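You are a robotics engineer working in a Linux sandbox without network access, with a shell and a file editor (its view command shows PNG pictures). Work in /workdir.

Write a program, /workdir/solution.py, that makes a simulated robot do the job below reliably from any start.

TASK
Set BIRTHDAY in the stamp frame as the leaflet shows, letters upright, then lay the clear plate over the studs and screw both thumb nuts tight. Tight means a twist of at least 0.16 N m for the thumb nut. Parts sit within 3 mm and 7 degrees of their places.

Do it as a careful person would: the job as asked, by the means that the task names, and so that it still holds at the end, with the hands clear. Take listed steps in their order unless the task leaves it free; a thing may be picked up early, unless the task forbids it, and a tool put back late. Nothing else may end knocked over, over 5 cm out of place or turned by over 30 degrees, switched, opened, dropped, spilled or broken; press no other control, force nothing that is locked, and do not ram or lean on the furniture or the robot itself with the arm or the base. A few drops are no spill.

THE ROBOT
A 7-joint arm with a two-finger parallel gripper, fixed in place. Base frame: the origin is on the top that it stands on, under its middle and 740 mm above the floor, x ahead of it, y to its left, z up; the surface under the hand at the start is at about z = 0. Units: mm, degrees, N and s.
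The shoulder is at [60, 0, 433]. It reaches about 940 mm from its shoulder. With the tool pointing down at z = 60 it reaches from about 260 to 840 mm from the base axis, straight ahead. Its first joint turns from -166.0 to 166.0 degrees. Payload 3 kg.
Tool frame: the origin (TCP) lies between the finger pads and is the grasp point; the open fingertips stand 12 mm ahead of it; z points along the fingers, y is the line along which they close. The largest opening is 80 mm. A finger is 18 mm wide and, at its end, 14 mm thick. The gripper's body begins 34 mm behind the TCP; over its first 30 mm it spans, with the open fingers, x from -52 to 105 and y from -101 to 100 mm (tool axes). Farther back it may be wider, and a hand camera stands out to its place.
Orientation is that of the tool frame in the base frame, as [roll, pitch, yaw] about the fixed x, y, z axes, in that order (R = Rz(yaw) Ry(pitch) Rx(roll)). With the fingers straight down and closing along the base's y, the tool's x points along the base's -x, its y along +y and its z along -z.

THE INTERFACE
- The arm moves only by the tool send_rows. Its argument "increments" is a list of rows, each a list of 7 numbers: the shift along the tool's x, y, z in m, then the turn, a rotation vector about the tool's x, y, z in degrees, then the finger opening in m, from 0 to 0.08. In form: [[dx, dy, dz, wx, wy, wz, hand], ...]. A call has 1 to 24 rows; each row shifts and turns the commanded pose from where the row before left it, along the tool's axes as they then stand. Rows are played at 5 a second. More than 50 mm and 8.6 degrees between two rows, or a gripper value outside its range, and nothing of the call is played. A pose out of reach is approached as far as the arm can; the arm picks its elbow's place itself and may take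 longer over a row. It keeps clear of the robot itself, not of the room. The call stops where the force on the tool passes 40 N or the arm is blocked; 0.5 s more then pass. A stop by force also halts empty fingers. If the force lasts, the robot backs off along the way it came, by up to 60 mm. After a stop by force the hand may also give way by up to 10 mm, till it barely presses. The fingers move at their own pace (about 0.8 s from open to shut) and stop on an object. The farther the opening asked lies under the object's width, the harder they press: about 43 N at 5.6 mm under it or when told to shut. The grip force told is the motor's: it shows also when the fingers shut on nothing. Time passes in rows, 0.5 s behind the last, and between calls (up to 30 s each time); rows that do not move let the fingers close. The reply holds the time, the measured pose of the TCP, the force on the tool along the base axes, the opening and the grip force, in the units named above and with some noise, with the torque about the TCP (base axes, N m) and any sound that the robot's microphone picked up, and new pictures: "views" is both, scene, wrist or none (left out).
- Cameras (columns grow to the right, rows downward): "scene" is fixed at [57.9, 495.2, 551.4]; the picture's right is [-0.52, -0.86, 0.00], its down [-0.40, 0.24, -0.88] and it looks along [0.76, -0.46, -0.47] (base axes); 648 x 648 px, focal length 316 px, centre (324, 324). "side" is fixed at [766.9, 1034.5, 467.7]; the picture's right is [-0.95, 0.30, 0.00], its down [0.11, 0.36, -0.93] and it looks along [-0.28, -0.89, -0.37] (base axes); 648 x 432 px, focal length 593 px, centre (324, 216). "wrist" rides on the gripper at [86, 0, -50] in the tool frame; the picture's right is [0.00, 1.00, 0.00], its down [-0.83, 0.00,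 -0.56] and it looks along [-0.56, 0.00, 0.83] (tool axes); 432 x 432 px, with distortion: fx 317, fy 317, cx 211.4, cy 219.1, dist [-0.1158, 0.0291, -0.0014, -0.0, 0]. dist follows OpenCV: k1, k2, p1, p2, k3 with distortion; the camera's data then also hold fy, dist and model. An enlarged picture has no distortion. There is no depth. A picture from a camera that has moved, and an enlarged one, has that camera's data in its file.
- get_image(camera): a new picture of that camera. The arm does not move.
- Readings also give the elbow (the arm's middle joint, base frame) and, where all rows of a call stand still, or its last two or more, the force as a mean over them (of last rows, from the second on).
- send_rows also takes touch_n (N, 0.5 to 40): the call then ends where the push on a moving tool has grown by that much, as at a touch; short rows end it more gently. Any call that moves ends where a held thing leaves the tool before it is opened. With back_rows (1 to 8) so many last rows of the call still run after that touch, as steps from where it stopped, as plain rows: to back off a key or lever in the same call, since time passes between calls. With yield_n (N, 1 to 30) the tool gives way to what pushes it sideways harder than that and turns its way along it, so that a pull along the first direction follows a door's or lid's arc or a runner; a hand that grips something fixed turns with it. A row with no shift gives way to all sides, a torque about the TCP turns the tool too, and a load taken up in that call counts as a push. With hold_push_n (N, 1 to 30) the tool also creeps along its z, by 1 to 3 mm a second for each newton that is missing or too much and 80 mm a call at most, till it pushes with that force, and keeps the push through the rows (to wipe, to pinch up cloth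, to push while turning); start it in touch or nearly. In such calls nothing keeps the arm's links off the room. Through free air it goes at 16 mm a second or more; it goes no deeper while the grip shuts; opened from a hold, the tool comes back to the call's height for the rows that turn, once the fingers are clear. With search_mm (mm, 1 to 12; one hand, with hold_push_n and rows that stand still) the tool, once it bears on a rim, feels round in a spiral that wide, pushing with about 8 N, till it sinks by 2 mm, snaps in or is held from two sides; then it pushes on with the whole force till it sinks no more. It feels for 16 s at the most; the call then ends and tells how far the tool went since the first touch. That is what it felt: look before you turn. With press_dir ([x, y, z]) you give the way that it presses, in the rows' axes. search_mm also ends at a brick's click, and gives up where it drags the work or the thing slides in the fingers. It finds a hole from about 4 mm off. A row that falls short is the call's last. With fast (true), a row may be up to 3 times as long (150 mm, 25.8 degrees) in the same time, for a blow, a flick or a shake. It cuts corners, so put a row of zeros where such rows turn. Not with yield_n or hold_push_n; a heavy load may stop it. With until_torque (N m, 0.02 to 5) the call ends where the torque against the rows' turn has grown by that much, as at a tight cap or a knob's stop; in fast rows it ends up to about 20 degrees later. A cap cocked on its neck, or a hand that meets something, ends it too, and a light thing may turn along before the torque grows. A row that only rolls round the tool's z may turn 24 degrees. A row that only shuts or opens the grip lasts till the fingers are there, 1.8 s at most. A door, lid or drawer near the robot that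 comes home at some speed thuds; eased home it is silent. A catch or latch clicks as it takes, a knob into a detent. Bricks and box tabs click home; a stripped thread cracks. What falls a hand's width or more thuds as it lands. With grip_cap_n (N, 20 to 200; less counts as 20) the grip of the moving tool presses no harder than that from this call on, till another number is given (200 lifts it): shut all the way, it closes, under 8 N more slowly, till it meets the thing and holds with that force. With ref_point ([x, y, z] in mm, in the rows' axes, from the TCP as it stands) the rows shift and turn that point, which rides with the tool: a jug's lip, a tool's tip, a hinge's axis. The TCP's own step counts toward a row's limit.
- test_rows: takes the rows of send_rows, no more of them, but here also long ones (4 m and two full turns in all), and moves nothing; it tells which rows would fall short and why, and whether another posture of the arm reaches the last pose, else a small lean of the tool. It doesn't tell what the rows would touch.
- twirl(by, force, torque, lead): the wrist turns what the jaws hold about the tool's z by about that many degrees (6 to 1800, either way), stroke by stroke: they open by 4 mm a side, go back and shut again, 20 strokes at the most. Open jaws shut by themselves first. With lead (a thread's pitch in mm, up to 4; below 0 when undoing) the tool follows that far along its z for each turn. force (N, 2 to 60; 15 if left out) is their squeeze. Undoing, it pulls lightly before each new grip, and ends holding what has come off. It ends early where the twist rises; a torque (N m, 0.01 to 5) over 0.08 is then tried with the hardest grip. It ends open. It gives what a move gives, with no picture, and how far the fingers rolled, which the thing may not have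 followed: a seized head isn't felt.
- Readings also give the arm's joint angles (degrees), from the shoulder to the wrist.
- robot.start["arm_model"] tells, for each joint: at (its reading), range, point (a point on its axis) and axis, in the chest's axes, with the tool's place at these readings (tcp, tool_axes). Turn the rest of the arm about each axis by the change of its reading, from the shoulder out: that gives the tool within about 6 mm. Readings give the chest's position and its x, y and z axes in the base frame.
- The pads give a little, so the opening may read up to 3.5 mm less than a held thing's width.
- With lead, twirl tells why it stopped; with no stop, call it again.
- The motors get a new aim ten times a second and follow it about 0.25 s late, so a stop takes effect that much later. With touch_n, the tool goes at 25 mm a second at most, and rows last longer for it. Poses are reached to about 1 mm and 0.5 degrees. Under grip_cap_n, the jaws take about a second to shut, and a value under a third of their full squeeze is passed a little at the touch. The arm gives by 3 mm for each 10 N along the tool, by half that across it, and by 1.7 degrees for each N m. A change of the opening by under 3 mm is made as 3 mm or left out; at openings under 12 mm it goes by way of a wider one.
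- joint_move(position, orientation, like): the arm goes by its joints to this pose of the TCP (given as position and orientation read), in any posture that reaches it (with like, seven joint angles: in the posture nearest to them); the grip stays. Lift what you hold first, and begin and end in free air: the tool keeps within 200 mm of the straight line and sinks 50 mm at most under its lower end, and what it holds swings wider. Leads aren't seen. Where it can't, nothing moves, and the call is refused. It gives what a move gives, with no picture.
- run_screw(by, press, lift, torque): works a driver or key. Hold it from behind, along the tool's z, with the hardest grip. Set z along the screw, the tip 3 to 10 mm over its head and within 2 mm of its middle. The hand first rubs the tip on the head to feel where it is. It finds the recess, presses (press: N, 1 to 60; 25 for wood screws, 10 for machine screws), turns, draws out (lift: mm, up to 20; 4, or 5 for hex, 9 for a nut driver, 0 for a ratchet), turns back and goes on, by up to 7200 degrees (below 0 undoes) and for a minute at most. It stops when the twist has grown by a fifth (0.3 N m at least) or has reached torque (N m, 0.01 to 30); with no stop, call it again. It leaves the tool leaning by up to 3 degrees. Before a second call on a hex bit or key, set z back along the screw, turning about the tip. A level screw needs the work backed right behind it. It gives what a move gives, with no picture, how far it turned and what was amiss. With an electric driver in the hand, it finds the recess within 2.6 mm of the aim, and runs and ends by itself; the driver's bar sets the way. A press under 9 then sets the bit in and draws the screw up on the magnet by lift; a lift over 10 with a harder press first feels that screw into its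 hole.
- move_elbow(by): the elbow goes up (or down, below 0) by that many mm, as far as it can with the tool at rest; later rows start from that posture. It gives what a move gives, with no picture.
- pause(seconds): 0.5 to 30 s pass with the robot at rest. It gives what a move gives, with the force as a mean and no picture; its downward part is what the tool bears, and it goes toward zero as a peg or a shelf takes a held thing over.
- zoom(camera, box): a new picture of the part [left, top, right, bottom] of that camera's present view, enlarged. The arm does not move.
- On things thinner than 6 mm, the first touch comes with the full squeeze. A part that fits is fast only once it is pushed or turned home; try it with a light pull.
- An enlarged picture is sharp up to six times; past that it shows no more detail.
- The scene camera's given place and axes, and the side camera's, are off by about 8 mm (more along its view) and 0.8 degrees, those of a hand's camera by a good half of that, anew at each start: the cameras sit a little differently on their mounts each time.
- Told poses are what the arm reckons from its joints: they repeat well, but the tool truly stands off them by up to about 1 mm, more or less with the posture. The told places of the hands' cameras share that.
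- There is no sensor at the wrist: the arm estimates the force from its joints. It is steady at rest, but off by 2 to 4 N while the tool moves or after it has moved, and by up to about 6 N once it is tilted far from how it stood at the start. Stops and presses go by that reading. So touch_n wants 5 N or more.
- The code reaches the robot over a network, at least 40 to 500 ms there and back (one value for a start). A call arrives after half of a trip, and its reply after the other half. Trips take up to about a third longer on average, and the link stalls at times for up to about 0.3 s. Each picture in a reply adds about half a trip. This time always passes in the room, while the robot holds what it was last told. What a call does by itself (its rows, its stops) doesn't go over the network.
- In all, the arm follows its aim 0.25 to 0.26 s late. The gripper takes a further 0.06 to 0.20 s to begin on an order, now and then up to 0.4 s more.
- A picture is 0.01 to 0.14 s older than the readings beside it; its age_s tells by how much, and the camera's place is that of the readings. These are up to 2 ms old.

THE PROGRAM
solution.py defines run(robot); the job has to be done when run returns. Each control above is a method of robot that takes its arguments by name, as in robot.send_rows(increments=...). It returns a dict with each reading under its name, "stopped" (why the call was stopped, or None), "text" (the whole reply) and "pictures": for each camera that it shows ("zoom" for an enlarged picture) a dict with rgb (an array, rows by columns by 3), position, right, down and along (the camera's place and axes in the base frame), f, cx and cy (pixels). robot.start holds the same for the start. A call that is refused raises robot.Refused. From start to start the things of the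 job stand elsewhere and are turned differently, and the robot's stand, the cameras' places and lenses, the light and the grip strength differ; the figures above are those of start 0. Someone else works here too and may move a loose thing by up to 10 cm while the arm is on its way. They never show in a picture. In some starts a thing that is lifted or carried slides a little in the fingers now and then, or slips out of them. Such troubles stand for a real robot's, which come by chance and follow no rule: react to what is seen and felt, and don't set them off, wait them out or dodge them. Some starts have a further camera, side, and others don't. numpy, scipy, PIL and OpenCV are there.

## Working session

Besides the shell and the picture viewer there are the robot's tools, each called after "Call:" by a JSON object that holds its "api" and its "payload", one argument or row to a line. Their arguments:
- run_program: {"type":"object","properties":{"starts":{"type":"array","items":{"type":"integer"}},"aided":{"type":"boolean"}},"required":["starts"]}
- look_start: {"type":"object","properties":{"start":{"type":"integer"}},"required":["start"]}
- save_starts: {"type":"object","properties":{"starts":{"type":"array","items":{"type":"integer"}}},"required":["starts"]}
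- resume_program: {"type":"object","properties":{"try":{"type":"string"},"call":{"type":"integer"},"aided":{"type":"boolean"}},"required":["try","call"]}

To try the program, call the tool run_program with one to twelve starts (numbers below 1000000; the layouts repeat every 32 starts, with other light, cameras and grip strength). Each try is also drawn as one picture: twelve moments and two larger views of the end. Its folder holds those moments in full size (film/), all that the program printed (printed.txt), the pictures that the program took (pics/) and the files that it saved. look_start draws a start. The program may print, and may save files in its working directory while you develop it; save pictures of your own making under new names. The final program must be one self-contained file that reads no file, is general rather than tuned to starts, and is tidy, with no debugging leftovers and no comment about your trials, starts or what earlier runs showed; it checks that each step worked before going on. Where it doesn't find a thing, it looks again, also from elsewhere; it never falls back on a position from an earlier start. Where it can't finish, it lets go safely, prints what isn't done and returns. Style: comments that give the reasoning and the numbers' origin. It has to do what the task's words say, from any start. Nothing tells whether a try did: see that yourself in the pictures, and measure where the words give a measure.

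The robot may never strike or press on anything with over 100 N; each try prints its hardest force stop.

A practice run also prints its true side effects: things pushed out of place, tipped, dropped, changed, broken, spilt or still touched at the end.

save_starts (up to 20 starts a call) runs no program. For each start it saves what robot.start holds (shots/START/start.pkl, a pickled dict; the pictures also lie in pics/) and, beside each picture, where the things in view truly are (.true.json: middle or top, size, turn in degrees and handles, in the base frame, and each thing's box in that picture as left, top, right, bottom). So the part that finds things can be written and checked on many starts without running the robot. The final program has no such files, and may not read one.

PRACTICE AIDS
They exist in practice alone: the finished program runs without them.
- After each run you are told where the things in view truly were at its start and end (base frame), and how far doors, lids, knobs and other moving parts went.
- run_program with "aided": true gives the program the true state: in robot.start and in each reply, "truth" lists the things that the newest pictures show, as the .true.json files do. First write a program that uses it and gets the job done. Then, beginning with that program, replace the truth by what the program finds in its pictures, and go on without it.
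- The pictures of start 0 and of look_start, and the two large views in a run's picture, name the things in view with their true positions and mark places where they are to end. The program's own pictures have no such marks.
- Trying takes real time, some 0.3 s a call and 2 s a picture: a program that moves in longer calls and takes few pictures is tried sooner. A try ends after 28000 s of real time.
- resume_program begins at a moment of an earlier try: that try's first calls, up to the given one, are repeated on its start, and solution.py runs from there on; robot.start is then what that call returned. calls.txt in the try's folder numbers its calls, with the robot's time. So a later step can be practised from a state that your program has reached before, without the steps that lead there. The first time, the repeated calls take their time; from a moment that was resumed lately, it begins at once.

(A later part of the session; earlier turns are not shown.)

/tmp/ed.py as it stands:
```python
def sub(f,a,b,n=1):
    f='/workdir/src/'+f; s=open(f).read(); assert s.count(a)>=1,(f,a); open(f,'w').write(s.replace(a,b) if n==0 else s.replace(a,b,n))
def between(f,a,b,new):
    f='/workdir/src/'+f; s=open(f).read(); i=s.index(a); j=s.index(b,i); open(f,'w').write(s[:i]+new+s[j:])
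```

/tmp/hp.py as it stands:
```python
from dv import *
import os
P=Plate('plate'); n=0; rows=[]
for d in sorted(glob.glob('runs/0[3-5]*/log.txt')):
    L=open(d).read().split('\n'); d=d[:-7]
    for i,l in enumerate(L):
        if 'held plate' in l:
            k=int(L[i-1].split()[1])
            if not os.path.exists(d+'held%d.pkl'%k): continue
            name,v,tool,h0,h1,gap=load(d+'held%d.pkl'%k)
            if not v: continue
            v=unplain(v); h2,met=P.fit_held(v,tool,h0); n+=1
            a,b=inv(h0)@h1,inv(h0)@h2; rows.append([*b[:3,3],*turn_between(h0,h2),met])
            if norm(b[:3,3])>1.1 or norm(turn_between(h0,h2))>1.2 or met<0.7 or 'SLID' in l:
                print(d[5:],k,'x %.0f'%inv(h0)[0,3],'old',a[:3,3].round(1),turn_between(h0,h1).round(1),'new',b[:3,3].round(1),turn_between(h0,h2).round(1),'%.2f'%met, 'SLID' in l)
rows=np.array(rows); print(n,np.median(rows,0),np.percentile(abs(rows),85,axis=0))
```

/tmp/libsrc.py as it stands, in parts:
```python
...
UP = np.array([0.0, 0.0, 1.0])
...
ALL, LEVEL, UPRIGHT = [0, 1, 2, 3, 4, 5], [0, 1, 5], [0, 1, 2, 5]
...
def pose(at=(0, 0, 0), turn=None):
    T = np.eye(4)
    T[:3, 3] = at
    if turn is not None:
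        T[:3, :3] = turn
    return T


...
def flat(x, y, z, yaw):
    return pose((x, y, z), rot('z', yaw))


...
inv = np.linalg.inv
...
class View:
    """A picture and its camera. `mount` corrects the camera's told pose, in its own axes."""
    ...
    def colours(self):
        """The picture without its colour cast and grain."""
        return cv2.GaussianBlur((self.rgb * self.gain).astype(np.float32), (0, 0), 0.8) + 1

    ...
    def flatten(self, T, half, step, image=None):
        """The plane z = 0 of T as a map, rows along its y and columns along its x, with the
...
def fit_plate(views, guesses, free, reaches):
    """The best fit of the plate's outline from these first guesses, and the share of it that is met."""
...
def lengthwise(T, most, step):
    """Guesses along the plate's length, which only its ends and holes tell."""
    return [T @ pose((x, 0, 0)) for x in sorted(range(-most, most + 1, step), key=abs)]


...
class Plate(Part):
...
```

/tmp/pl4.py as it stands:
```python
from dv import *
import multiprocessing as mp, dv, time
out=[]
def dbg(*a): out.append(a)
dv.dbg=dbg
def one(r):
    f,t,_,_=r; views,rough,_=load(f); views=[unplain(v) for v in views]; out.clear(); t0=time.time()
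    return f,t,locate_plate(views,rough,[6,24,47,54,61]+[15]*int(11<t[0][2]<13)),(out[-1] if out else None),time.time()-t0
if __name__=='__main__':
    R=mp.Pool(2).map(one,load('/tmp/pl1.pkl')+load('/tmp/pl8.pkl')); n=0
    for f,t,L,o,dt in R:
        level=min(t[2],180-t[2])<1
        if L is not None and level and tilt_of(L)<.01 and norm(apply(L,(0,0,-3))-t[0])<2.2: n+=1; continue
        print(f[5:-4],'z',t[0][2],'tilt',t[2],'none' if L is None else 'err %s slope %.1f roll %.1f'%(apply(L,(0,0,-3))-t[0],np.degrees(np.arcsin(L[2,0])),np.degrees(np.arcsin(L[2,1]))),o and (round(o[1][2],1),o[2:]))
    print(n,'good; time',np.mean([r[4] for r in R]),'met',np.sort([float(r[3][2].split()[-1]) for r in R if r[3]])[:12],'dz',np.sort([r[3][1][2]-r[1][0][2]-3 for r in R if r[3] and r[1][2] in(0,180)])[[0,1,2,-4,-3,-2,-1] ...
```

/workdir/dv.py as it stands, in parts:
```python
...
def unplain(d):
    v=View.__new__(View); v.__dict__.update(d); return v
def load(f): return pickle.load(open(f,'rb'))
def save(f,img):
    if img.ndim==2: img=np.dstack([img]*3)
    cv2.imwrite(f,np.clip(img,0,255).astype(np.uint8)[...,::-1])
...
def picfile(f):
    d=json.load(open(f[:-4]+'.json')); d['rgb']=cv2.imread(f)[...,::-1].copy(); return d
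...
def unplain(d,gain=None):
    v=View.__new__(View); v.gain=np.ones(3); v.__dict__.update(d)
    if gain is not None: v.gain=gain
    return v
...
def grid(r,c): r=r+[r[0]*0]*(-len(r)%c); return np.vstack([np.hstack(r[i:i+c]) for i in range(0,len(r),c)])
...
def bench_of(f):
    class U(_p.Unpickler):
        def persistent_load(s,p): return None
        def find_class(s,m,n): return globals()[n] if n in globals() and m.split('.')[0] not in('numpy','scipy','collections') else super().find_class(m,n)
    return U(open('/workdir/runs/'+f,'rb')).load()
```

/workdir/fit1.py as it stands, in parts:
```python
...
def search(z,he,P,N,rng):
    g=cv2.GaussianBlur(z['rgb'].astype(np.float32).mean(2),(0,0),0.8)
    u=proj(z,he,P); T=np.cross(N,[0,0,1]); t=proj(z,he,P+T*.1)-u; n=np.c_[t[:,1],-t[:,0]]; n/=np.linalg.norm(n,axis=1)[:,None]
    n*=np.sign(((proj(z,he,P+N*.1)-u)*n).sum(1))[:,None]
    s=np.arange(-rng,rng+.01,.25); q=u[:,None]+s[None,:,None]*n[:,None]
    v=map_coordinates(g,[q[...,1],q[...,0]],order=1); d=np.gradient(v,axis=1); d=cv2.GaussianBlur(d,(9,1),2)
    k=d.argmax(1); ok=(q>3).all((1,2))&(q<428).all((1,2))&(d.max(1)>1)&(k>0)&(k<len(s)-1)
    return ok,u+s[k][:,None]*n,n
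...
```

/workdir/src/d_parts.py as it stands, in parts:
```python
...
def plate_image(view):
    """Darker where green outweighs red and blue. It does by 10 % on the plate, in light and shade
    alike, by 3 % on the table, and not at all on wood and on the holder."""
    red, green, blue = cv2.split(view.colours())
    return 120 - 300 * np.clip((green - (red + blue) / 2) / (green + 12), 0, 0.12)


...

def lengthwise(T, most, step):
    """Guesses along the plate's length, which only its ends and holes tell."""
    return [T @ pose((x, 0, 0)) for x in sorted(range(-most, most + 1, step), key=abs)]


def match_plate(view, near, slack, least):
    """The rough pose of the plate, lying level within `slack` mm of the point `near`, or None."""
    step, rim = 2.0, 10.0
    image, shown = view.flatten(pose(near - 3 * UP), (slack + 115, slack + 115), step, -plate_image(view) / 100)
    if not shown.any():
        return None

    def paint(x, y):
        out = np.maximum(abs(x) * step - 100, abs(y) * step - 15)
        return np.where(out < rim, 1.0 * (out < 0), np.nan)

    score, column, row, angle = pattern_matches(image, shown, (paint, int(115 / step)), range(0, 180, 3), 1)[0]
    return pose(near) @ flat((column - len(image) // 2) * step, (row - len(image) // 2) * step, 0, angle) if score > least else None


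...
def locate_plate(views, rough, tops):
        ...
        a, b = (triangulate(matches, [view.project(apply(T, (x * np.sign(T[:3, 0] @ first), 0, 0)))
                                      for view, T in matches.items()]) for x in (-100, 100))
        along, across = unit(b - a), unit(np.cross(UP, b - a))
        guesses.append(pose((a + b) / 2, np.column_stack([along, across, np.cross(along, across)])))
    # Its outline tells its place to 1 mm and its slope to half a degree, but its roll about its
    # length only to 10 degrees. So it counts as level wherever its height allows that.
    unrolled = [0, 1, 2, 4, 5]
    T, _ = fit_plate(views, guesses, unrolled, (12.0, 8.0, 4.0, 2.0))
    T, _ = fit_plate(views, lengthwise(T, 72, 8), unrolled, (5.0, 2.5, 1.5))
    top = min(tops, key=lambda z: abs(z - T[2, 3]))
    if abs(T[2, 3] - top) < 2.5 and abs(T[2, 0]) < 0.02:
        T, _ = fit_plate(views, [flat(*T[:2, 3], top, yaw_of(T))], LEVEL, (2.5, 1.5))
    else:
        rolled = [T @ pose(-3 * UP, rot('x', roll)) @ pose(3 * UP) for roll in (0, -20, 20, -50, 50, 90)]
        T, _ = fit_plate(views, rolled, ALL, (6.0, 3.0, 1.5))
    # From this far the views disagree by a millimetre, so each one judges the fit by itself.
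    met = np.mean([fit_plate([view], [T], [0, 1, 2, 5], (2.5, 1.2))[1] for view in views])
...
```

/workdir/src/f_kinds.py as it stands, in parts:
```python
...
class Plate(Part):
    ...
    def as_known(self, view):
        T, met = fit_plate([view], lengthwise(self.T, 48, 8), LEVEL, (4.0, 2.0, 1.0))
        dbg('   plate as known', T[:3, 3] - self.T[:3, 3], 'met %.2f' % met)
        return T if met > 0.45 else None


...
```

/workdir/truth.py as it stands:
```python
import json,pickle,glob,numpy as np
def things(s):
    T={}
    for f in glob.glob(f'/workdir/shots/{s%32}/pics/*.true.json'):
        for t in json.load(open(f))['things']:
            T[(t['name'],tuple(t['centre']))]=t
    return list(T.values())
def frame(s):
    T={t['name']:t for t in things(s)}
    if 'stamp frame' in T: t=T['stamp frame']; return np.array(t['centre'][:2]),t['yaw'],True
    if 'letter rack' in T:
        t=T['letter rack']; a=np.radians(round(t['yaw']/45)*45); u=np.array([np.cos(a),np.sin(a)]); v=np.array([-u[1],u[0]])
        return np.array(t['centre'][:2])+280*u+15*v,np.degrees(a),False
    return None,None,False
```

```bash
cd /workdir && grep -h "hold_push_n': 6, 'touch_n': 18" runs/0*/log.txt | cut -c1-210 | head -20; grep " 426 send" runs/058_start76/log.txt | cut -c150-700; grep -n "def slide" -A32 src/i_plan.py
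```

```text
   . 658 send_ 14 {'hold_push_n': 6, 'touch_n': 18} t1057.1 p[467.3, 31.4, 18.3] o[-179.8, 0.0, -44.2] F[1.7, 2.5, 5.3] Mz-0.07 g0.0/0.1 q[-12, 43, 4, 135, -70, 3, -74]  
   . 659 send_ 14 {'hold_push_n': 6, 'touch_n': 18} t1060.5 p[424.7, -7.2, 18.3] o[-179.9, 0.0, -44.4] F[-0.5, -3.2, 9.0] Mz-0.24 g0.0/0.0 q[-2, 43, -10, 137, -88, -7, -57]  
   . 435 send_ 6 {'hold_push_n': 6, 'touch_n': 18} t689.0 p[324.2, 314.9, 18.4] o[-179.9, 0.0, -0.3] F[-3.0, 0.7, 4.6] Mz-0.21 g0.0/17.1 q[46, 42, -2, 141, -32, -3, -102]  
   . 453 send_ 4 {'hold_push_n': 6, 'touch_n': 18} t735.9 p[325.8, 300.7, 18.2] o[-179.5, -0.3, -0.6] F[-2.1, 2.4, 6.2] Mz0.0 g0.0/17.6 q[37, 42, 0, 136, -69, 0, -73]  
   . 471 send_ 4 {'hold_push_n': 6, 'touch_n': 18} t783.5 p[324.6, 286.1, 18.4] o[-179.7, -0.4, -0.4] F[-0.4, 1.5, 4.4] Mz-0.13 g0.0/17.0 q[18, 44, 14, 135, -88, 10, -62]  
   . 508 send_ 19 {'hold_push_n': 6, 'touch_n': 18} t937.2 p[371.9, 483.4, 12.3] o[-179.8, -0.3, 179.9] F[-2.1, 0.8, -0.3] Mz0.0 g0.0/23.7 q[84, 57, -23, 107, 49, 26, 24] stopped in row 11: the force on the too
   . 674 send_ 11 {'hold_push_n': 6, 'touch_n': 18} t1362.5 p[371.7, 516.5, 14.3] o[179.9, 14.8, 179.4] F[-1.8, -0.1, 0.5] Mz-0.13 g7.7/0.1 q[72, 54, -12, 109, -17, 11, 82] stopped in row 3: the force on the to
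   . 458 send_ 15 {'hold_push_n': 6, 'touch_n': 18} t707.7 p[252.3, 374.2, 18.1] o[-180.0, -0.2, 0.9] F[1.4, 3.5, 6.0] Mz-0.11 g0.0/23.6 q[44, 43, 6, 134, -66, 4, -65]  
   . 459 send_ 15 {'hold_push_n': 6, 'touch_n': 18} t711.4 p[251.9, 313.2, 18.2] o[-180.0, -0.1, 0.9] F[1.5, 1.5, 6.7] Mz-0.02 g0.0/22.8 q[57, 43, -11, 138, -82, -7, -48]  
   . 460 send_ 15 {'hold_push_n': 6, 'touch_n': 18} t715.0 p[252.7, 254.0, 18.2] o[-180.0, -0.1, 0.9] F[0.9, 3.5, 5.1] Mz-0.08 g0.0/22.9 q[80, 51, -34, 147, -64, -29, -61]  
   . 482 send_ 4 {'hold_push_n': 6, 'touch_n': 18} t768.5 p[253.0, 257.7, 18.4] o[-179.8, -0.2, 0.2] F[4.6, 3.3, 4.4] Mz-0.17 g0.0/22.6 q[54, 41, -1, 156, -3, -17, -123]  
   . 500 send_ 4 {'hold_push_n': 6, 'touch_n': 18} t814.6 p[270.7, 258.2, 18.1] o[179.9, 0.0, -2.2] F[1.3, 2.1, 4.8] Mz-0.01 g0.0/22.7 q[59, 42, -14, 152, -35, -16, -95]  
   . 539 send_ 4 {'hold_push_n': 6, 'touch_n': 18} t902.1 p[276.2, 271.1, 18.3] o[179.9, 0.0, -5.2] F[-1.2, -0.7, 5.3] Mz0.0 g0.0/22.3 q[62, 44, -20, 145, -62, -16, -65]  
   . 584 send_ 4 {'hold_push_n': 6, 'touch_n': 18} t997.5 p[276.4, 273.2, 18.5] o[179.9, 0.1, -4.5] F[1.1, 1.0, -1.0] Mz-0.12 g0.0/22.4 q[51, 40, 0, 152, -1, -13, -123] stopped in row 3: the force on the tool p
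   . 624 send_ 4 {'hold_push_n': 6, 'touch_n': 18} t1081.6 p[277.0, 278.3, 18.3] o[179.9, 0.0, -4.5] F[1.8, 1.0, -0.6] Mz-0.17 g0.0/0.1 q[58, 42, -14, 147, -48, -13, -80] stopped in row 4: the force on the tool
   . 367 send_ 14 {'hold_push_n': 6, 'touch_n': 18} t589.5 p[607.6, 164.7, 18.3] o[-180.0, 0.0, 87.3] F[-1.3, -1.2, -0.6] Mz-0.07 g0.4/0.1 q[30, 51, -10, 111, 27, 18, 90] stopped in row 4: the force on the tool
   . 384 send_ 13 {'hold_push_n': 6, 'touch_n': 18} t637.1 p[655.3, 164.5, 18.4] o[180.0, 0.0, 87.4] F[-1.1, -0.3, -0.1] Mz-0.04 g0.0/0.3 q[25, 55, -8, 102, 18, 23, 96] stopped in row 13: the force on the tool 
   . 401 send_ 14 {'hold_push_n': 6, 'touch_n': 18} t684.3 p[675.0, 165.5, 18.3] o[-180.0, 0.1, 87.5] F[-1.2, -1.0, -0.6] Mz-0.15 g0.0/0.0 q[21, 57, -6, 97, 12, 26, 99] stopped in row 8: the force on the tool p
   . 418 send_ 12 {'hold_push_n': 6, 'touch_n': 18} t730.5 p[672.7, 165.8, 18.6] o[-180.0, 0.2, 87.5] F[-1.5, 0.8, -1.8] Mz0.08 g0.0/0.1 q[19, 56, -4, 98, 7, 25, 102] stopped in row 3: the force on the tool pas
   . 458 send_ 12 {'hold_push_n': 6, 'touch_n': 18} t844.0 p[690.2, 164.9, 18.4] o[180.0, 0.0, 87.3] F[0.0, 0.1, -1.5] Mz0.03 g0.1/0.5 q[17, 58, -2, 93, 5, 27, 104] stopped in row 6: the force on the tool passe
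, 154, 20, -17, 64] stopped in row 4: the force on the tool passed its limit at 40 N (the readings are from after the stop); the c ['stops so far: 1, the hardest at 40 N']
156:    def slide(self, spare, loose=()):
157-        """The hand's poses for sliding the plate, with the shut fingertips on it, by the shortest
158-        straight way to where it lies flat with room for a finger and `spare` mm on each side; or
159-        None. The `loose` things count as gone."""
160-        plate, room, but = self.part, self.room, ('table', self.part.name, *loose)
161-        level = flat(*plate.last[:2], 6, yaw_of(plate.T))
162-        # It pivots under the fingertips where an end rubs on something, so its ends count as narrower.
163-        outline = plate.outline(np.eye(4))
164-        outline[:, 1] *= 1 - abs(outline[:, 0]) / 200
165-        outline = apply(level, outline)
166-        fingers = apply(level, [[(x + dx, y, -3) for dx in (-12, 0, 12) for y in (-35, -26, -17, 17, 26, 35)]
167-                                for x in range(-55, 56, 10)])
168-
169-        def overlap(shift):
170-            """How many points of its outline, which lie 4 mm apart, are inside other things."""
171-            return (room.distance(outline + shift, but) < -1).sum()
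172-
173-        def hand_poses(way, length):
174-            for pitch, turn in itertools.product((0, -15, 15), (90, 270, 0, 180)):
175-                axes = hand(yaw_of(level) + turn, pitch)
176-                poses = [pose(level[:3, 3] + s * way - axes @ (0, 0, 12), axes) for s in range(0, length + 1, 4)]
177-                if worst(self.strain, poses[::-4]) is not None and all(room.clearance(T, 0, but) > 1 for T in poses[::2]):
178-                    yield poses
179-
180-        # It may slide off what it leans on, but not run into anything.
181-        ways = [(rot('z', angle)[:, 0], overlap(0)) for angle in range(0, 360, 3)]
182-        for length in range(4, 260, 4):
183-            ways = [(way, now) for way, before in ways for now in [overlap(length * way)] if now <= before]
184-            for way, now in ways:
185-                if length >= 16 and not now and any(room.distance(points + length * way, but).min() > spare for points in fingers):
186-                    for poses in hand_poses(way, length):
187-                        return poses
188-        return None
```

```bash
cd /workdir && export PYTHONPATH=/workdir:/tmp:$PYTHONPATH && cat dv.py && sed -n 260,358p src/b_arm.py | grep -n "def picture" -A40 && grep -h "plate as known" runs/0[3-5]*/log.txt | awk '{print $NF}' | sort -n | head -20 | tr '\n' ' '; grep -c "plate as known" runs/0[3-5]*/log.txt | awk -F: '{s+=$2} END{print s}'; grep -H "plate as known" runs/0[3-5]*/log.txt | python -c "
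import sys,re
for l in sys.stdin:
    v=[float(x) for x in re.search(r'\[(.*?)\]',l).group(1).split()]
    if (v[0]**2+v[1]**2)**.5>3: print(l.strip()[:140])
"
```

```text
# offline loader: builds the library parts as a module
import glob,pickle,numpy as np,cv2
_src=''.join(open(f).read() for f in sorted(glob.glob('/workdir/src/[a-m]_*.py')))
exec(compile(_src,'libsrc','exec'))
open('/tmp/libsrc.py','w').write(_src)
import truth
np.set_printoptions(precision=2,suppress=True,linewidth=170)
def dbg(*a): print(*a)
def keep(*a): pass
def unplain(d):
    v=View.__new__(View); v.__dict__.update(d); return v
def load(f): return pickle.load(open(f,'rb'))
def save(f,img):
    if img.ndim==2: img=np.dstack([img]*3)
    cv2.imwrite(f,np.clip(img,0,255).astype(np.uint8)[...,::-1])
import json
def picfile(f):
    d=json.load(open(f[:-4]+'.json')); d['rgb']=cv2.imread(f)[...,::-1].copy(); return d
def surveys():
    out={}
    for f in sorted(glob.glob('/workdir/runs/01[1-9]_start*/survey.pkl')): out[int(f.split('start')[1].split('/')[0])]=f[:-10]
    return out
def unplain(d,gain=None):
    v=View.__new__(View); v.gain=np.ones(3); v.__dict__.update(d)
    if gain is not None: v.gain=gain
    return v
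def gain_of(S,frame):
    px=[]
    for w,_,_ in S:
        im,sh=unplain(w).flatten(frame@pose((-80,-140,-28.5)),(200,70),4); p=im[sh]; px.append(p[p.max(1)<250])
    px=np.vstack(px).astype(float)+1; return TABLE_COLOUR/np.median(px/px[:,1:2],0)
LET=dict(zip('red orange yellow green teal blue purple pink'.split(),'BIRTHDAY'))
def draw(im,v,T,bodies,c=(0,255,0)):
    for b in bodies:
        cv2.polylines(im,[cv2.convexHull((v.project(apply(T,b))*8).astype(np.int32))],True,c,1,cv2.LINE_AA,3)
def grid(r,c): r=r+[r[0]*0]*(-len(r)%c); return np.vstack([np.hstack(r[i:i+c]) for i in range(0,len(r),c)])
import pickle as _p, time as _time
def bench_of(f):
    class U(_p.Unpickler):
        def persistent_load(s,p): return None
        def find_class(s,m,n): return globals()[n] if n in globals() and m.split('.')[0] not in('numpy','scipy','collections') else super().find_class(m,n)
    return U(open('/workdir/runs/'+f,'rb')).load()
75:    def picture(self):
76-        self.settle()
77-        return self.seen(self.robot.get_image(camera='wrist')['pictures']['wrist'])
78-
79-    def zoom(self, points, margin):
80-        """An enlarged picture of these points and `margin` mm round them, or None."""
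81-        self.settle()
82-        box = self.blank.box_round(points, margin, self.T @ self.camera @ self.mount)
83-        return box and self.seen(self.robot.zoom(camera='wrist', box=box)['pictures']['zoom'])
84-
85-
86-def looking_at(point, axes, distance, slant):
87-    """The tool pose from which the camera sees the point `slant` degrees off the fingers' way."""
88-    return pose(point - axes @ (CAMERA + distance * rot('y', -slant)[:, 2]), axes)
89-
90-
91-def vantage(point, roll, distance, slant, low=90.0):
92-    """A pose to look at the point from, leaning only as far as the reach asks for."""
93-    angle = azimuth(point)
94-    for lean in (0, 10, 20, 30) if radius(point) > 500 else (0, -10, -20):
95-        T = looking_at(point, rotvec(rot('z', angle)[:, 1] * -lean) @ hand(angle - roll), distance, slant)
96-        T[2, 3] = max(T[2, 3], low)
97-        if reserve(T) >= 25:
98-            break
99-    return reachable(T, 25)
0.48 0.81 0.83 0.84 0.84 0.86 0.86 0.87 0.87 0.87 0.88 0.88 0.88 0.88 0.89 0.89 0.89 0.90 0.90 0.90 77
runs/038_start36/log.txt:   plate as known [-34.55 -34.56   0.  ] met 0.92
runs/038_start36/log.txt:   plate as known [35.52 34.88  0.  ] met 0.95
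runs/039_start55/log.txt:   plate as known [40.15  0.84  1.3 ] met 0.48
runs/058_start76/log.txt:   plate as known [-35.12  35.3    0.  ] met 0.86
runs/058_start76/log.txt:   plate as known [-31.54  31.07   0.  ] met 0.87
runs/058_start76/log.txt:   plate as known [-34.52  35.55   0.  ] met 0.84
runs/058_start76/log.txt:   plate as known [-30.64  30.73   0.  ] met 0.86
runs/058_start76/log.txt:   plate as known [-34.46  35.23   0.  ] met 0.88
runs/058_start76/log.txt:   plate as known [-30.61  30.98   0.  ] met 0.84
```

```bash
cd /workdir && export PYTHONPATH=/workdir:/tmp:$PYTHONPATH && cat > /tmp/gl.py <<'E'
from dv import *
import os,re
ims=[]
for d in sorted(glob.glob('runs/0[3-5]*/log.txt')):
    L=open(d).read().split('\n'); d=d[:-7]
    for i,l in enumerate(L):
        if 'held plate' in l or 'plate as known' in l or l.startswith('   plate ['):
            k=int(L[i-1].split()[1]) if L[i-1].startswith('   .') else None
            if k is None: continue
            # pictures are numbered by the run's own calls
            f=d+'held%d.pkl'%k
            if 'held' in l and os.path.exists(f):
                v=load(f)[1]
                if v: ims.append((d[5:]+str(k),unplain(v)))
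    for f in glob.glob(d+'plate*.pkl'):
        for j,v in enumerate(load(f)[0]): ims.append((f[5:-4]+'_%d'%j,unplain(v)))
print(len(ims))
rows=[]
for n,v in ims:
    r,g,b=cv2.split(v.colours())
    m=(b>0.9*r)&(b>205)&(v.hidden==0)
    m=cv2.morphologyEx(m.astype(np.uint8),cv2.MORPH_OPEN,np.ones((7,7)))
    rows.append((m.mean(),n,v,m))
rows.sort(key=lambda r:-r[0])
print([round(float(r[0]),3) for r in rows[::12]])
t=[]
for s,n,v,m in rows[:120:5]:
    im=v.rgb.copy(); c,_=cv2.findContours(m,cv2.RETR_LIST,cv2.CHAIN_APPROX_NONE); cv2.drawContours(im,c,-1,(255,0,0),2)
    im=cv2.resize(im,(260,260),interpolation=cv2.INTER_AREA); cv2.putText(im,n[-22:],(2,12),0,.42,(0,0,255),1); t.append(im)
save('pics/a.png',grid(t,6))
E
python /tmp/gl.py
```

```text
2123
[0.03, 0.026, 0.023, 0.022, 0.021, 0.018, 0.016, 0.015, 0.013, 0.012, 0.011, 0.009, 0.008, 0.006, 0.005, 0.005, 0.004, 0.004, 0.004, 0.003, 0.003, 0.003, 0.003, 0.002, 0.002, 0.002, 0.002, 0.002, 0.001, 0.001, 0.001, 0.001, 0.001, 0.001, 0.001, 0.001, 0.001, 0.001, 0.001, 0.001, 0.001, 0.001, 0.001, 0.0, 0.0, 0.0, 0.0, 0.0, 0.0, 0.0, 0.0, 0.0, 0.0, 0.0, 0.0, 0.0, 0.0, 0.0, 0.0, 0.0, 0.0, 0.0, 0.0, 0.0, 0.0, 0.0, 0.0, 0.0, 0.0, 0.0, 0.0, 0.0, 0.0, 0.0, 0.0, 0.0, 0.0, 0.0, 0.0, 0.0, 0.0, 0.0, 0.0, 0.0, 0.0, 0.0, 0.0, 0.0, 0.0, 0.0, 0.0, 0.0, 0.0, 0.0, 0.0, 0.0, 0.0, 0.0, 0.0, 0.0, 0.0, 0.0, 0.0, 0.0, 0.0, 0.0, 0.0, 0.0, 0.0, 0.0, 0.0, 0.0, 0.0, 0.0, 0.0, 0.0, 0.0, 0.0, 0.0, 0.0, 0.0, 0.0, 0.0, 0.0, 0.0, 0.0, 0.0, 0.0, 0.0, 0.0, 0.0, 0.0, 0.0, 0.0, 0.0, 0.0, 0.0, 0.0, 0.0, 0.0, 0.0, 0.0, 0.0, 0.0, 0.0, 0.0, 0.0, 0.0, 0.0, 0.0, 0.0, 0.0, 0.0, 0.0, 0.0, 0.0, 0.0, 0.0, 0.0, 0.0, 0.0, 0.0, 0.0, 0.0, 0.0, 0.0, 0.0, 0.0, 0.0, 0.0, 0.0, 0.0, 0.0, 0.0, 0.0, 0.0, 0.0]
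```

View /workdir/pics/a.png

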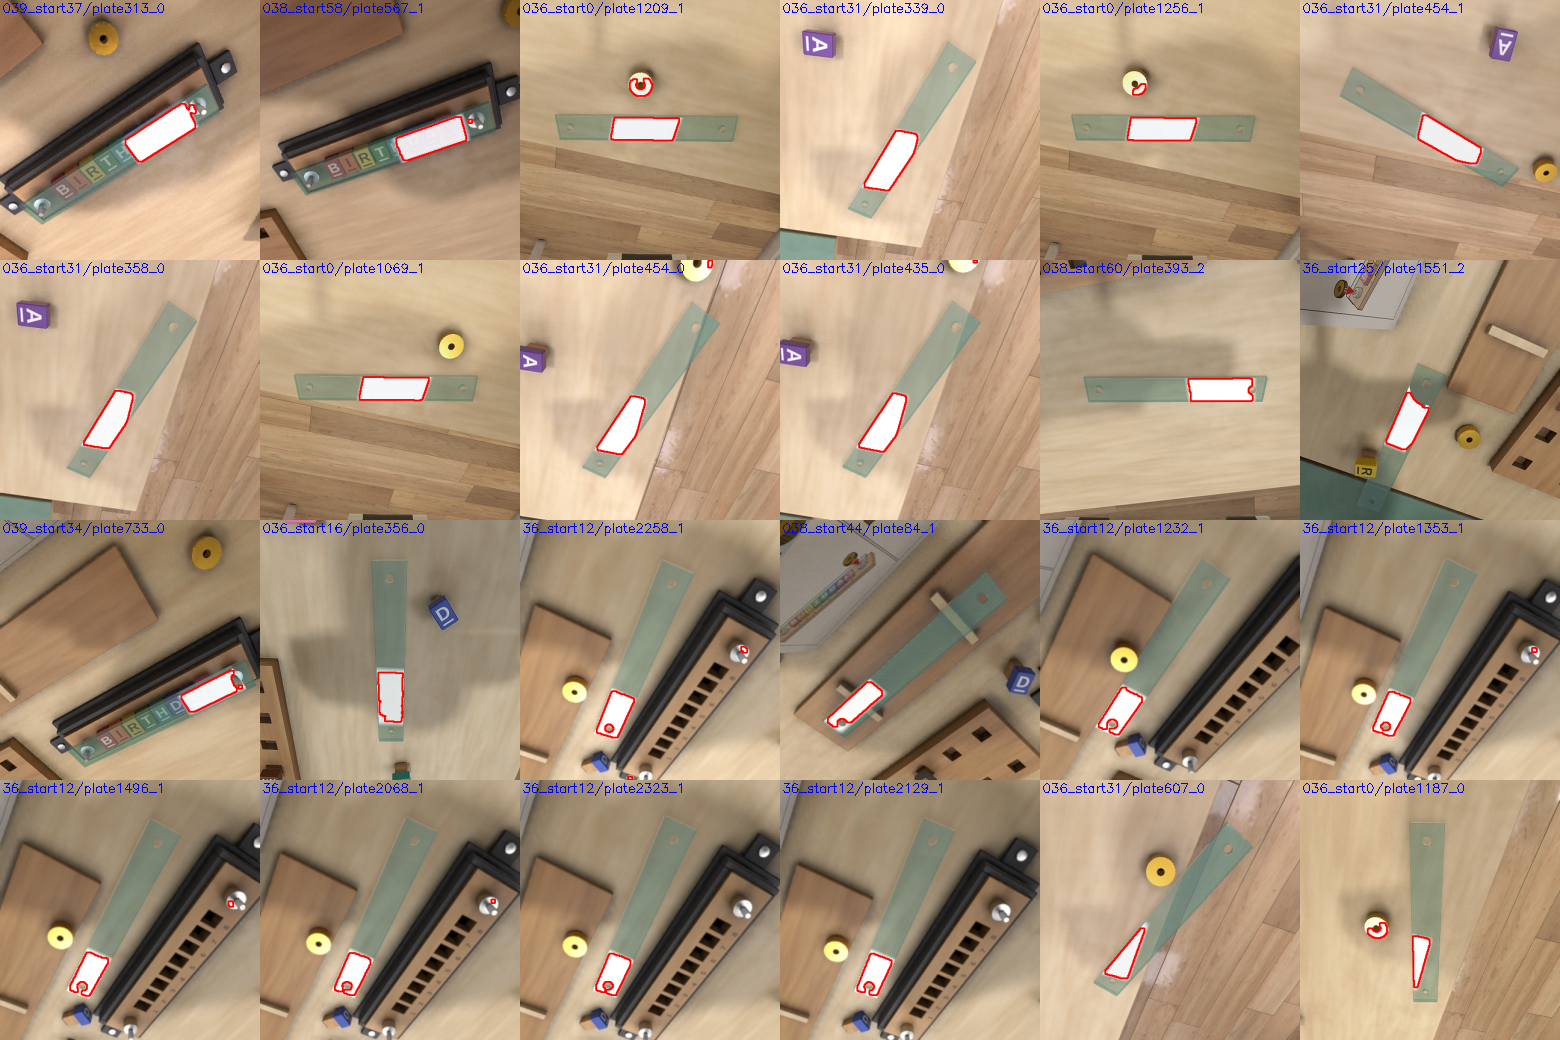

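```bash
cd /workdir && export PYTHONPATH=/workdir:/tmp:$PYTHONPATH && cp -r src src_bak_058 && cat > /tmp/ak.py <<'E'
from dv import *
import os,re
# as_known on the confirm pictures of run 058 and 038
tr=flat(321.4,-322.2,6,135)
P=Plate('plate')
for n,T in ((466,tr),(472,tr),(495,flat(327.8,-322.1,6,134.7)),(500,flat(327.8,-322.1,6,134.7)),(541,flat(330.4,-320.9,6,134.5)),(546,flat(330.4,-320.9,6,134.5))):
    v=View(picfile(f'runs/058_start76/pics/{n}_zoom.png')); v.gain=bench_of('057_start76/ck357.pkl').arm.gain
    for dx in (0,30,-30):
        P.T=T@pose((dx,0,0)); dbg=lambda *a:None
        R,met=fit_plate([v], lengthwise(P.T, 48, 8), LEVEL, (4.0, 2.0, 1.0)); print(n,dx,(inv(T)@R)[:3,3],round(met,2),end=' | ')
    print()
E
python /tmp/ak.py; (timeout 500 python /tmp/pl4.py > /tmp/pl4_old.txt; tail -1 /tmp/pl4_old.txt; wc -l /tmp/pl4_old.txt)
```

```text
466 0 [54.43  1.95  0.  ] 0.88 | 466 30 [54.43  1.96  0.  ] 0.88 | 466 -30 [2.88 1.92 0.  ] 0.65 | 
472 0 [4.82 2.01 0.  ] 0.72 | 472 30 [4.82 2.01 0.  ] 0.72 | 472 -30 [4.82 2.01 0.  ] 0.72 | 
495 0 [53.95  2.03  0.  ] 0.84 | 495 30 [53.94  2.03  0.  ] 0.84 | 495 -30 [16.24  2.02  0.  ] 0.62 | 
500 0 [5.32 1.74 0.  ] 0.7 | 500 30 [5.23 1.74 0.  ] 0.7 | 500 -30 [5.32 1.74 0.  ] 0.7 | 
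541 0 [53.86  2.13  0.  ] 0.88 | 541 30 [53.86  2.13  0.  ] 0.89 | 541 -30 [15.08  2.12  0.  ] 0.62 | 
546 0 [3.46 2.36 0.  ] 0.73 | 546 30 [3.47 2.36 0.  ] 0.73 | 546 -30 [3.46 2.36 0.  ] 0.73 | 
90 good; time 2.4320357980080023 met [0.56 0.57 0.59 0.64 0.68 0.69 0.69 0.71 0.72 0.72 0.74 0.74] dz [0. 0. 0. 0. 0. 0. 0.]
14 /tmp/pl4_old.txt
```

```bash
cd /workdir && export PYTHONPATH=/workdir:/tmp:$PYTHONPATH && python - <<'E'
from ed import *
between('d_parts.py','def plate_image(view):','def slab_edges','''def plate_image(view):
    """Darker where green outweighs red and blue. It does by 10 % on the plate, in light and shade
    alike, by 3 % on the table, and not at all on wood and on the holder. The lamp that the plate
    mirrors counts as plate, too: it is white, while the table's blue is only 3/4 of its red."""
    red, green, blue = cv2.split(view.colours())
    lamp = np.clip((blue - 175) / 40, 0, 1) * np.clip((blue / red - 0.83) / 0.1, 0, 1)
    return 120 - 300 * np.clip((green - (red + blue) / 2) / (green + 12) + 0.1 * lamp, 0, 0.12)


''')
E
grep -n "def plate_image" -A12 src/d_parts.py; python /tmp/ak.py; (timeout 500 python /tmp/pl4.py > /tmp/pl4_new.txt; tail -1 /tmp/pl4_new.txt; diff <(cut -d' ' -f1 /tmp/pl4_old.txt) <(cut -d' ' -f1 /tmp/pl4_new.txt)); timeout 300 python /tmp/hp.py | tail -12
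```

```text
211:def plate_image(view):
212-    """Darker where green outweighs red and blue. It does by 10 % on the plate, in light and shade
213-    alike, by 3 % on the table, and not at all on wood and on the holder. The lamp that the plate
214-    mirrors counts as plate, too: it is white, while the table's blue is only 3/4 of its red."""
215-    red, green, blue = cv2.split(view.colours())
216-    lamp = np.clip((blue - 175) / 40, 0, 1) * np.clip((blue / red - 0.83) / 0.1, 0, 1)
217-    return 120 - 300 * np.clip((green - (red + blue) / 2) / (green + 12) + 0.1 * lamp, 0, 0.12)
218-
219-
220-def slab_edges(view, T, edges, thickness):
221-    """A slab's outline, from the edges of its top: the sides that face the camera end at their foot."""
222-    eye, edges = apply(inv(T), view.eye), edges.copy()
223-    edges[(((eye - edges[:, 0]) * edges[:, 2]).sum(1) > 0) == (eye[2] > 0), 0, 2] = -thickness
466 0 [5.27 1.92 0.  ] 0.84 | 466 30 [55.51  1.97  0.  ] 0.86 | 466 -30 [5.27 1.92 0.  ] 0.84 | 
472 0 [4.82 2.01 0.  ] 0.71 | 472 30 [84.09  2.16  0.  ] 0.73 | 472 -30 [4.82 2.01 0.  ] 0.71 | 
495 0 [51.08  2.04  0.  ] 0.86 | 495 30 [51.08  2.04  0.  ] 0.86 | 495 -30 [6.39 2.01 0.  ] 0.74 | 
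500 0 [5.32 1.74 0.  ] 0.69 | 500 30 [84.19  1.73  0.  ] 0.75 | 500 -30 [5.32 1.74 0.  ] 0.69 | 
541 0 [54.61  2.12  0.  ] 0.89 | 541 30 [54.61  2.12  0.  ] 0.88 | 541 -30 [4.97 2.12 0.  ] 0.84 | 
546 0 [3.46 2.37 0.  ] 0.71 | 546 30 [83.01  2.38  0.  ] 0.76 | 546 -30 [3.46 2.37 0.  ] 0.72 | 
90 good; time 2.3551125919934615 met [0.52 0.53 0.57 0.64 0.64 0.67 0.7  0.72 0.72 0.73 0.73 0.74] dz [0. 0. 0. 0. 0. 0. 0.]
035_start27/ 412 x 65 old [ 2.  -0.1  0.2] [-0.   0.4 -0. ] new [-0.4 -0.   0.3] [ 0.  -0.2 -0.1] 0.82 True
035_start30/ 472 x -5 old [ 4.8  0.1 -0. ] [-1.5  0.2 -0.1] new [-0.  -0.   0.5] [-0.   0.  -0.1] 0.89 True
035_start30/ 523 x -25 old [-0.3 -0.2 -5.5] [ 1.4  7.  -0.3] new [-0.5 -0.1 -5.7] [-0.   7.3 -0.2] 0.80 True
036_start11/ 358 x -35 old [-2.9  0.1 -3.3] [-4.4  5.4 -0.2] new [ 0.  -0.2 -3.2] [ 0.   5.4 -0.4] 0.84 True
036_start30/ 360 x -55 old [ 1.6 -0.1 -3.8] [-2.   2.6 -0.1] new [ 0.9 -0.2 -3.7] [ 0.   3.1 -0.2] 0.86 True
036_start4/ 645 x -35 old [0.3 0.3 1.1] [-6.   0.4  0.1] new [ 0.3 -0.1  1.2] [0.  0.5 0.1] 0.86 True
038_start36/ 438 x -35 old [-9.2 -0.6  0.3] [ 6.7  0.6 -0.5] new [ 0.1 -0.3  0. ] [ 0.   0.2 -0.5] 0.81 True
038_start36/ 441 x -27 old [ 7.8  0.3 -0.1] [-4.9 -0.3  0.1] new [-0.   0.1  0.9] [-0.  -0.6  0.2] 0.76 True
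038_start44/ 462 x 45 old [2.5 0.1 0.2] [-0.6  0.7 -0.1] new [0.  0.2 0.3] [ 0.   0.4 -0.1] 0.73 True
057_start76/ 367 x 25 old [16.2  0.7  1.3] [-12.1   0.2  -0. ] new [-0.1 -0.  -0. ] [-0.   0.2 -0.1] 0.87 True
057_start82/ 385 x -36 old [ 0.6 -0.3  0.3] [ 0.1  0.  -0.4] new [ 0.  -0.2  0.5] [ 0.   0.1 -0.5] 0.59 False
83 [ 0.   -0.02 -0.04  0.    0.12 -0.02  0.88] [0.25 0.23 0.76 0.01 0.57 0.34 0.93]
```

```bash
cd /workdir && export PYTHONPATH=/workdir:/tmp:$PYTHONPATH && python - <<'E'
from dv import *
t=[]
for n,T in ((466,flat(321.4,-322.2,6,135)),(472,flat(321.4,-322.2,6,135)),(495,flat(327.8,-322.1,6,134.7))):
    v=View(picfile(f'runs/058_start76/pics/{n}_zoom.png')); v.gain=bench_of('057_start76/ck357.pkl').arm.gain
    t.append(cv2.resize(np.clip((plate_image(v)-84)*7,0,255),(500,500)))
save('pics/a.png',np.hstack(t))
E
```

```text
(no output)
```

View /workdir/pics/a.png

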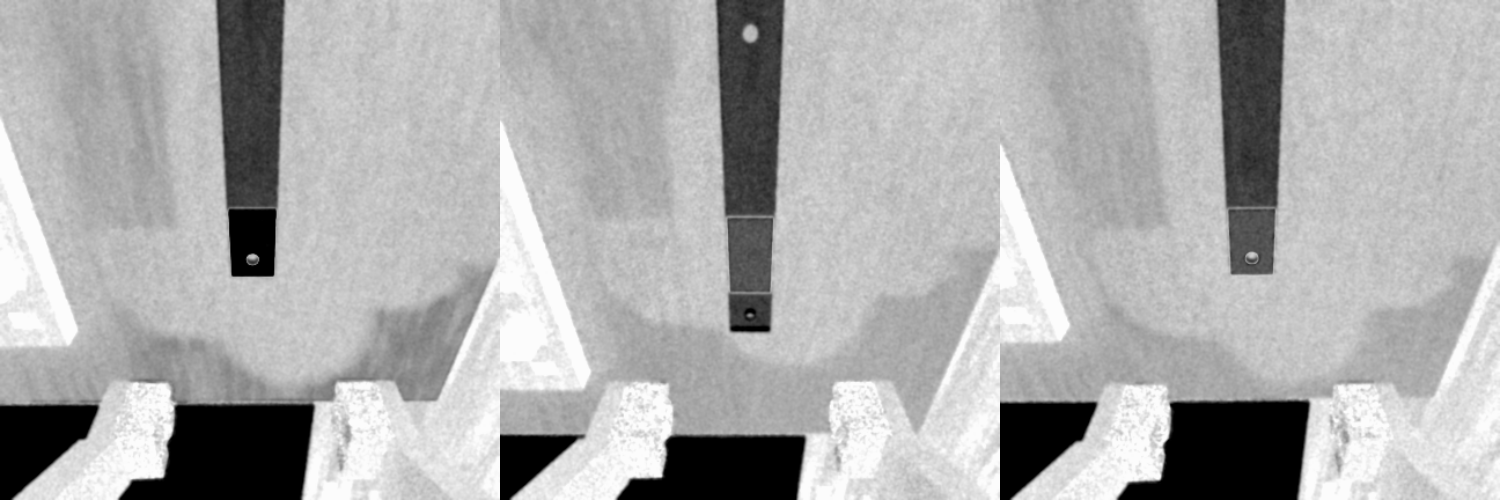

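```bash
cd /workdir && export PYTHONPATH=/workdir:/tmp:$PYTHONPATH && python - <<'E'
from ed import *
between('d_parts.py','def lengthwise(T, most, step):','def match_plate','''def lengthwise(views, T, most):
    """The pose, slid along its length by up to `most` mm so as to cover most of the plate's green.
    Its long edges don't tell of that, and the rim of a mirrored lamp passes for an end."""
    slides = np.arange(-most, most + 1, 2)
    score = -0.05 * abs(slides)
    for view in views:
        image, shown = view.flatten(T @ pose(-3 * UP), (100 + most, 10), 2, plate_image(view))
        score += np.convolve((np.clip((102 - image) / 5, -1, 1) * shown).mean(0), np.ones(101), 'valid')
    return T @ pose((slides[score.argmax()], 0, 0))


''')
sub('d_parts.py',"fit_plate(views, lengthwise(T, 72, 8), unrolled, (5.0, 2.5, 1.5))","fit_plate(views, [lengthwise(views, T, 72)], unrolled, (5.0, 2.5, 1.5))")
sub('f_kinds.py',"""        T, met = fit_plate([view], lengthwise(self.T, 48, 8), LEVEL, (4.0, 2.0, 1.0))
""","""        T, met = fit_plate([view], [lengthwise([view], self.T, 100)], LEVEL, (4.0, 2.0, 1.0))
""")
E
sed -i 's/lengthwise(P.T, 48, 8)/[lengthwise([v],P.T,100)]/' /tmp/ak.py; grep -n "lengthwise(" src/*.py; python /tmp/ak.py; (timeout 500 python /tmp/pl4.py > /tmp/pl4_new.txt; tail -1 /tmp/pl4_new.txt; diff <(cut -c1-150 /tmp/pl4_old.txt) <(cut -c1-150 /tmp/pl4_new.txt))
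```

```text
src/d_parts.py:244:def lengthwise(views, T, most):
src/d_parts.py:295:    T, _ = fit_plate(views, [lengthwise(views, T, 72)], unrolled, (5.0, 2.5, 1.5))
src/f_kinds.py:284:        T, met = fit_plate([view], [lengthwise([view], self.T, 100)], LEVEL, (4.0, 2.0, 1.0))
466 0 [5.27 1.92 0.  ] 0.84 | 466 30 [5.27 1.92 0.  ] 0.84 | 466 -30 [5.27 1.92 0.  ] 0.84 | 
472 0 [4.82 2.01 0.  ] 0.71 | 472 30 [4.82 2.01 0.  ] 0.71 | 472 -30 [4.82 2.01 0.  ] 0.71 | 
495 0 [6.39 2.01 0.  ] 0.74 | 495 30 [6.39 2.01 0.  ] 0.74 | 495 -30 [6.39 2.01 0.  ] 0.74 | 
500 0 [5.32 1.74 0.  ] 0.69 | 500 30 [5.32 1.74 0.  ] 0.69 | 500 -30 [5.32 1.74 0.  ] 0.69 | 
541 0 [4.97 2.12 0.  ] 0.83 | 541 30 [4.97 2.12 0.  ] 0.83 | 541 -30 [4.97 2.12 0.  ] 0.83 | 
546 0 [3.46 2.37 0.  ] 0.71 | 546 30 [3.46 2.37 0.  ] 0.71 | 546 -30 [3.46 2.37 0.  ] 0.71 | 
87 good; time 1.8373410354540185 met [0.51 0.57 0.57 0.58 0.62 0.63 0.64 0.67 0.7  0.72 0.72 0.74] dz [0. 0. 0. 0. 0. 0. 0.]
1,6c1,6
< 036_start1/plate1871 z 8.0 tilt 21.0 err [1.   1.25 0.19] slope 0.1 roll -22.0 (np.float64(11.0), ('yaw 44.8 tilt 22.0 green 0.99 met 0.90', 3))
< 036_start1/plate1895 z 7.0 tilt 18.0 err [0.21 0.77 1.18] slope 0.1 roll -19.5 (np.float64(11.0), ('yaw 45.1 tilt 19.5 green 0.99 met 0.92', 3))
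< 036_start16/plate1100 z 29.0 tilt 5.0 err [0.25 0.39 0.67] slope -4.5 roll -1.4 (np.float64(32.7), ('yaw 43.7 tilt 4.7 green 0.91 met 0.90', 3))
< 036_start16/plate1459 z 6.0 tilt 168.0 err [1.17 0.35 1.37] slope -0.2 roll 13.7 (np.float64(10.3), ('yaw 45.6 tilt 13.7 green 0.99 met 0.93', 3))
< 036_start21/plate281 z 6.0 tilt 8.0 err [-0.94  1.4   0.83] slope -0.7 roll 8.1 (np.float64(9.8), ('yaw 36.3 tilt 8.1 green 0.99 met 0.88', 3))
< 036_start30/plate349 z 22.0 tilt 11.0 err [ 0.27 -0.58  0.72] slope -10.9 roll 1.0 (np.float64(25.7), ('yaw 89.4 tilt 10.9 green 0.96 met 0.89', 3))
---
> 036_start1/plate1871 z 8.0 tilt 21.0 err [1.01 1.26 0.19] slope 0.1 roll -22.0 (np.float64(11.0), ('yaw 44.8 tilt 22.0 green 0.99 met 0.90', 3))
> 036_start1/plate1895 z 7.0 tilt 18.0 err [0.2  0.76 1.17] slope 0.1 roll -19.5 (np.float64(11.0), ('yaw 45.1 tilt 19.5 green 0.99 met 0.91', 3))
> 036_start16/plate1100 z 29.0 tilt 5.0 err [0.79 0.84 0.32] slope -4.3 roll -1.8 (np.float64(32.3), ('yaw 43.8 tilt 4.7 green 0.97 met 0.88', 3))
> 036_start16/plate1459 z 6.0 tilt 168.0 err [1.16 0.35 1.37] slope -0.2 roll 13.7 (np.float64(10.3), ('yaw 45.6 tilt 13.7 green 0.99 met 0.93', 3))
> 036_start21/plate281 z 6.0 tilt 8.0 err [-0.94  1.36  0.85] slope -0.7 roll 7.5 (np.float64(9.8), ('yaw 36.3 tilt 7.6 green 1.00 met 0.87', 3))
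> 036_start30/plate349 z 22.0 tilt 11.0 err [ 0.28 -0.6   0.66] slope -11.0 roll 0.7 (np.float64(25.6), ('yaw 89.3 tilt 11.0 green 0.96 met 0.90', 3))
8,14c8,17
< 036_start4/plate690 z 15.0 tilt 90.0 err [ 5.87 -6.53 15.27] slope -0.6 roll -26.0 (np.float64(33.0), ('yaw 47.0 tilt 26.0 green 0.51 met 0.64', 3))
< 038_start44/plate419 z 20.0 tilt 3.0 err [0.38 0.33 1.05] slope 3.1 roll -5.5 (np.float64(24.0), ('yaw 125.5 tilt 6.3 green 0.88 met 0.84', 3))
< 038_start53/plate623 z 41.0 tilt 50.0 none (np.float64(31.5), ('yaw 44.9 tilt 5.4 green 0.62 met 0.57', 3))
< 038_start53/plate638 z 41.0 tilt 50.0 none (np.float64(31.6), ('yaw 44.8 tilt 4.7 green 0.62 met 0.59', 3))
< 038_start53/plate653 z 41.0 tilt 50.0 none (np.float64(35.1), ('yaw 44.8 tilt 18.6 green 0.66 met 0.56', 3))
< 038_start60/plate362 z 15.0 tilt 10.0 err [-1.12  0.38  1.02] slope 5.9 roll -11.0 (np.float64(18.9), ('yaw 144.8 tilt 12.6 green 0.93 met 0.93', 3))
< 90 good; time 2.4320357980080023 met [0.56 0.57 0.59 0.64 0.68 0.69 0.69 0.71 0.72 0.72 0.74 0.74] dz [0. 0. 0. 0. 0. 0. 0.]
---
> 036_start4/plate690 z 15.0 tilt 90.0 none (np.float64(34.5), ('yaw 47.6 tilt 26.1 green 0.49 met 0.57', 3))
> 038_start44/plate419 z 20.0 tilt 3.0 err [0.34 0.24 0.66] slope 3.3 roll -3.5 (np.float64(23.7), ('yaw 125.5 tilt 4.8 green 0.99 met 0.82', 3))
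> 038_start53/plate623 z 41.0 tilt 50.0 none (np.float64(31.4), ('yaw 44.9 tilt 6.9 green 0.63 met 0.57', 3))
> 038_start53/plate638 z 41.0 tilt 50.0 none (np.float64(29.6), ('yaw 43.3 tilt 79.5 green 0.77 met 0.51', 3))
> 038_start53/plate653 z 41.0 tilt 50.0 none (np.float64(31.6), ('yaw 44.9 tilt 6.2 green 0.64 met 0.58', 3))
> 038_start58/plate457 z 44.0 tilt 0.0 err [ 0.27 70.88  0.  ] slope 0.0 roll 0.0 (np.float64(47.0), ('yaw 90.3 tilt 0.0 green 0.69 met 0.63', 3))
> 038_start58/plate475 z 44.0 tilt 0.0 none (np.float64(47.0), ('yaw 90.3 tilt 0.0 green 0.69 met 0.62', 3))
> 038_start60/plate362 z 15.0 tilt 10.0 err [-1.21  0.43  1.05] slope 5.9 roll -11.5 (np.float64(19.0), ('yaw 144.8 tilt 13.0 green 0.99 met 0.95', 3))
> 038_start63/plate345 z 44.0 tilt 0.0 err [ 1.32 69.81  0.  ] slope 0.0 roll 0.0 (np.float64(47.0), ('yaw 89.3 tilt 0.0 green 0.68 met 0.75', 3))
> 87 good; time 1.8373410354540185 met [0.51 0.57 0.57 0.58 0.62 0.63 0.64 0.67 0.7  0.72 0.72 0.74] dz [0. 0. 0. 0. 0. 0. 0.]
```

```bash
cd /workdir && export PYTHONPATH=/workdir:/tmp:$PYTHONPATH && python - <<'E'
from dv import *
t=[]
R={r[0]:r for r in load('/tmp/pl1.pkl')+load('/tmp/pl8.pkl')}
for f in ('runs/038_start58/plate457.pkl','runs/038_start63/plate345.pkl'):
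    views,rough,_=load(f); tr=R[f][1]; T=flat(*tr[0][:2],47,90)
    for v in map(unplain,views):
        a,sh=v.flatten(T@pose(-3*UP),(180,22),.5); b,_=v.flatten(T@pose(-3*UP),(180,22),.5,plate_image(v))
        t.append(np.hstack([a*sh[...,None],np.dstack([np.clip((b-84)*7,0,255)*sh]*3)]))
save('pics/a.png',np.vstack(t))
E
```

```text
(no output)
```

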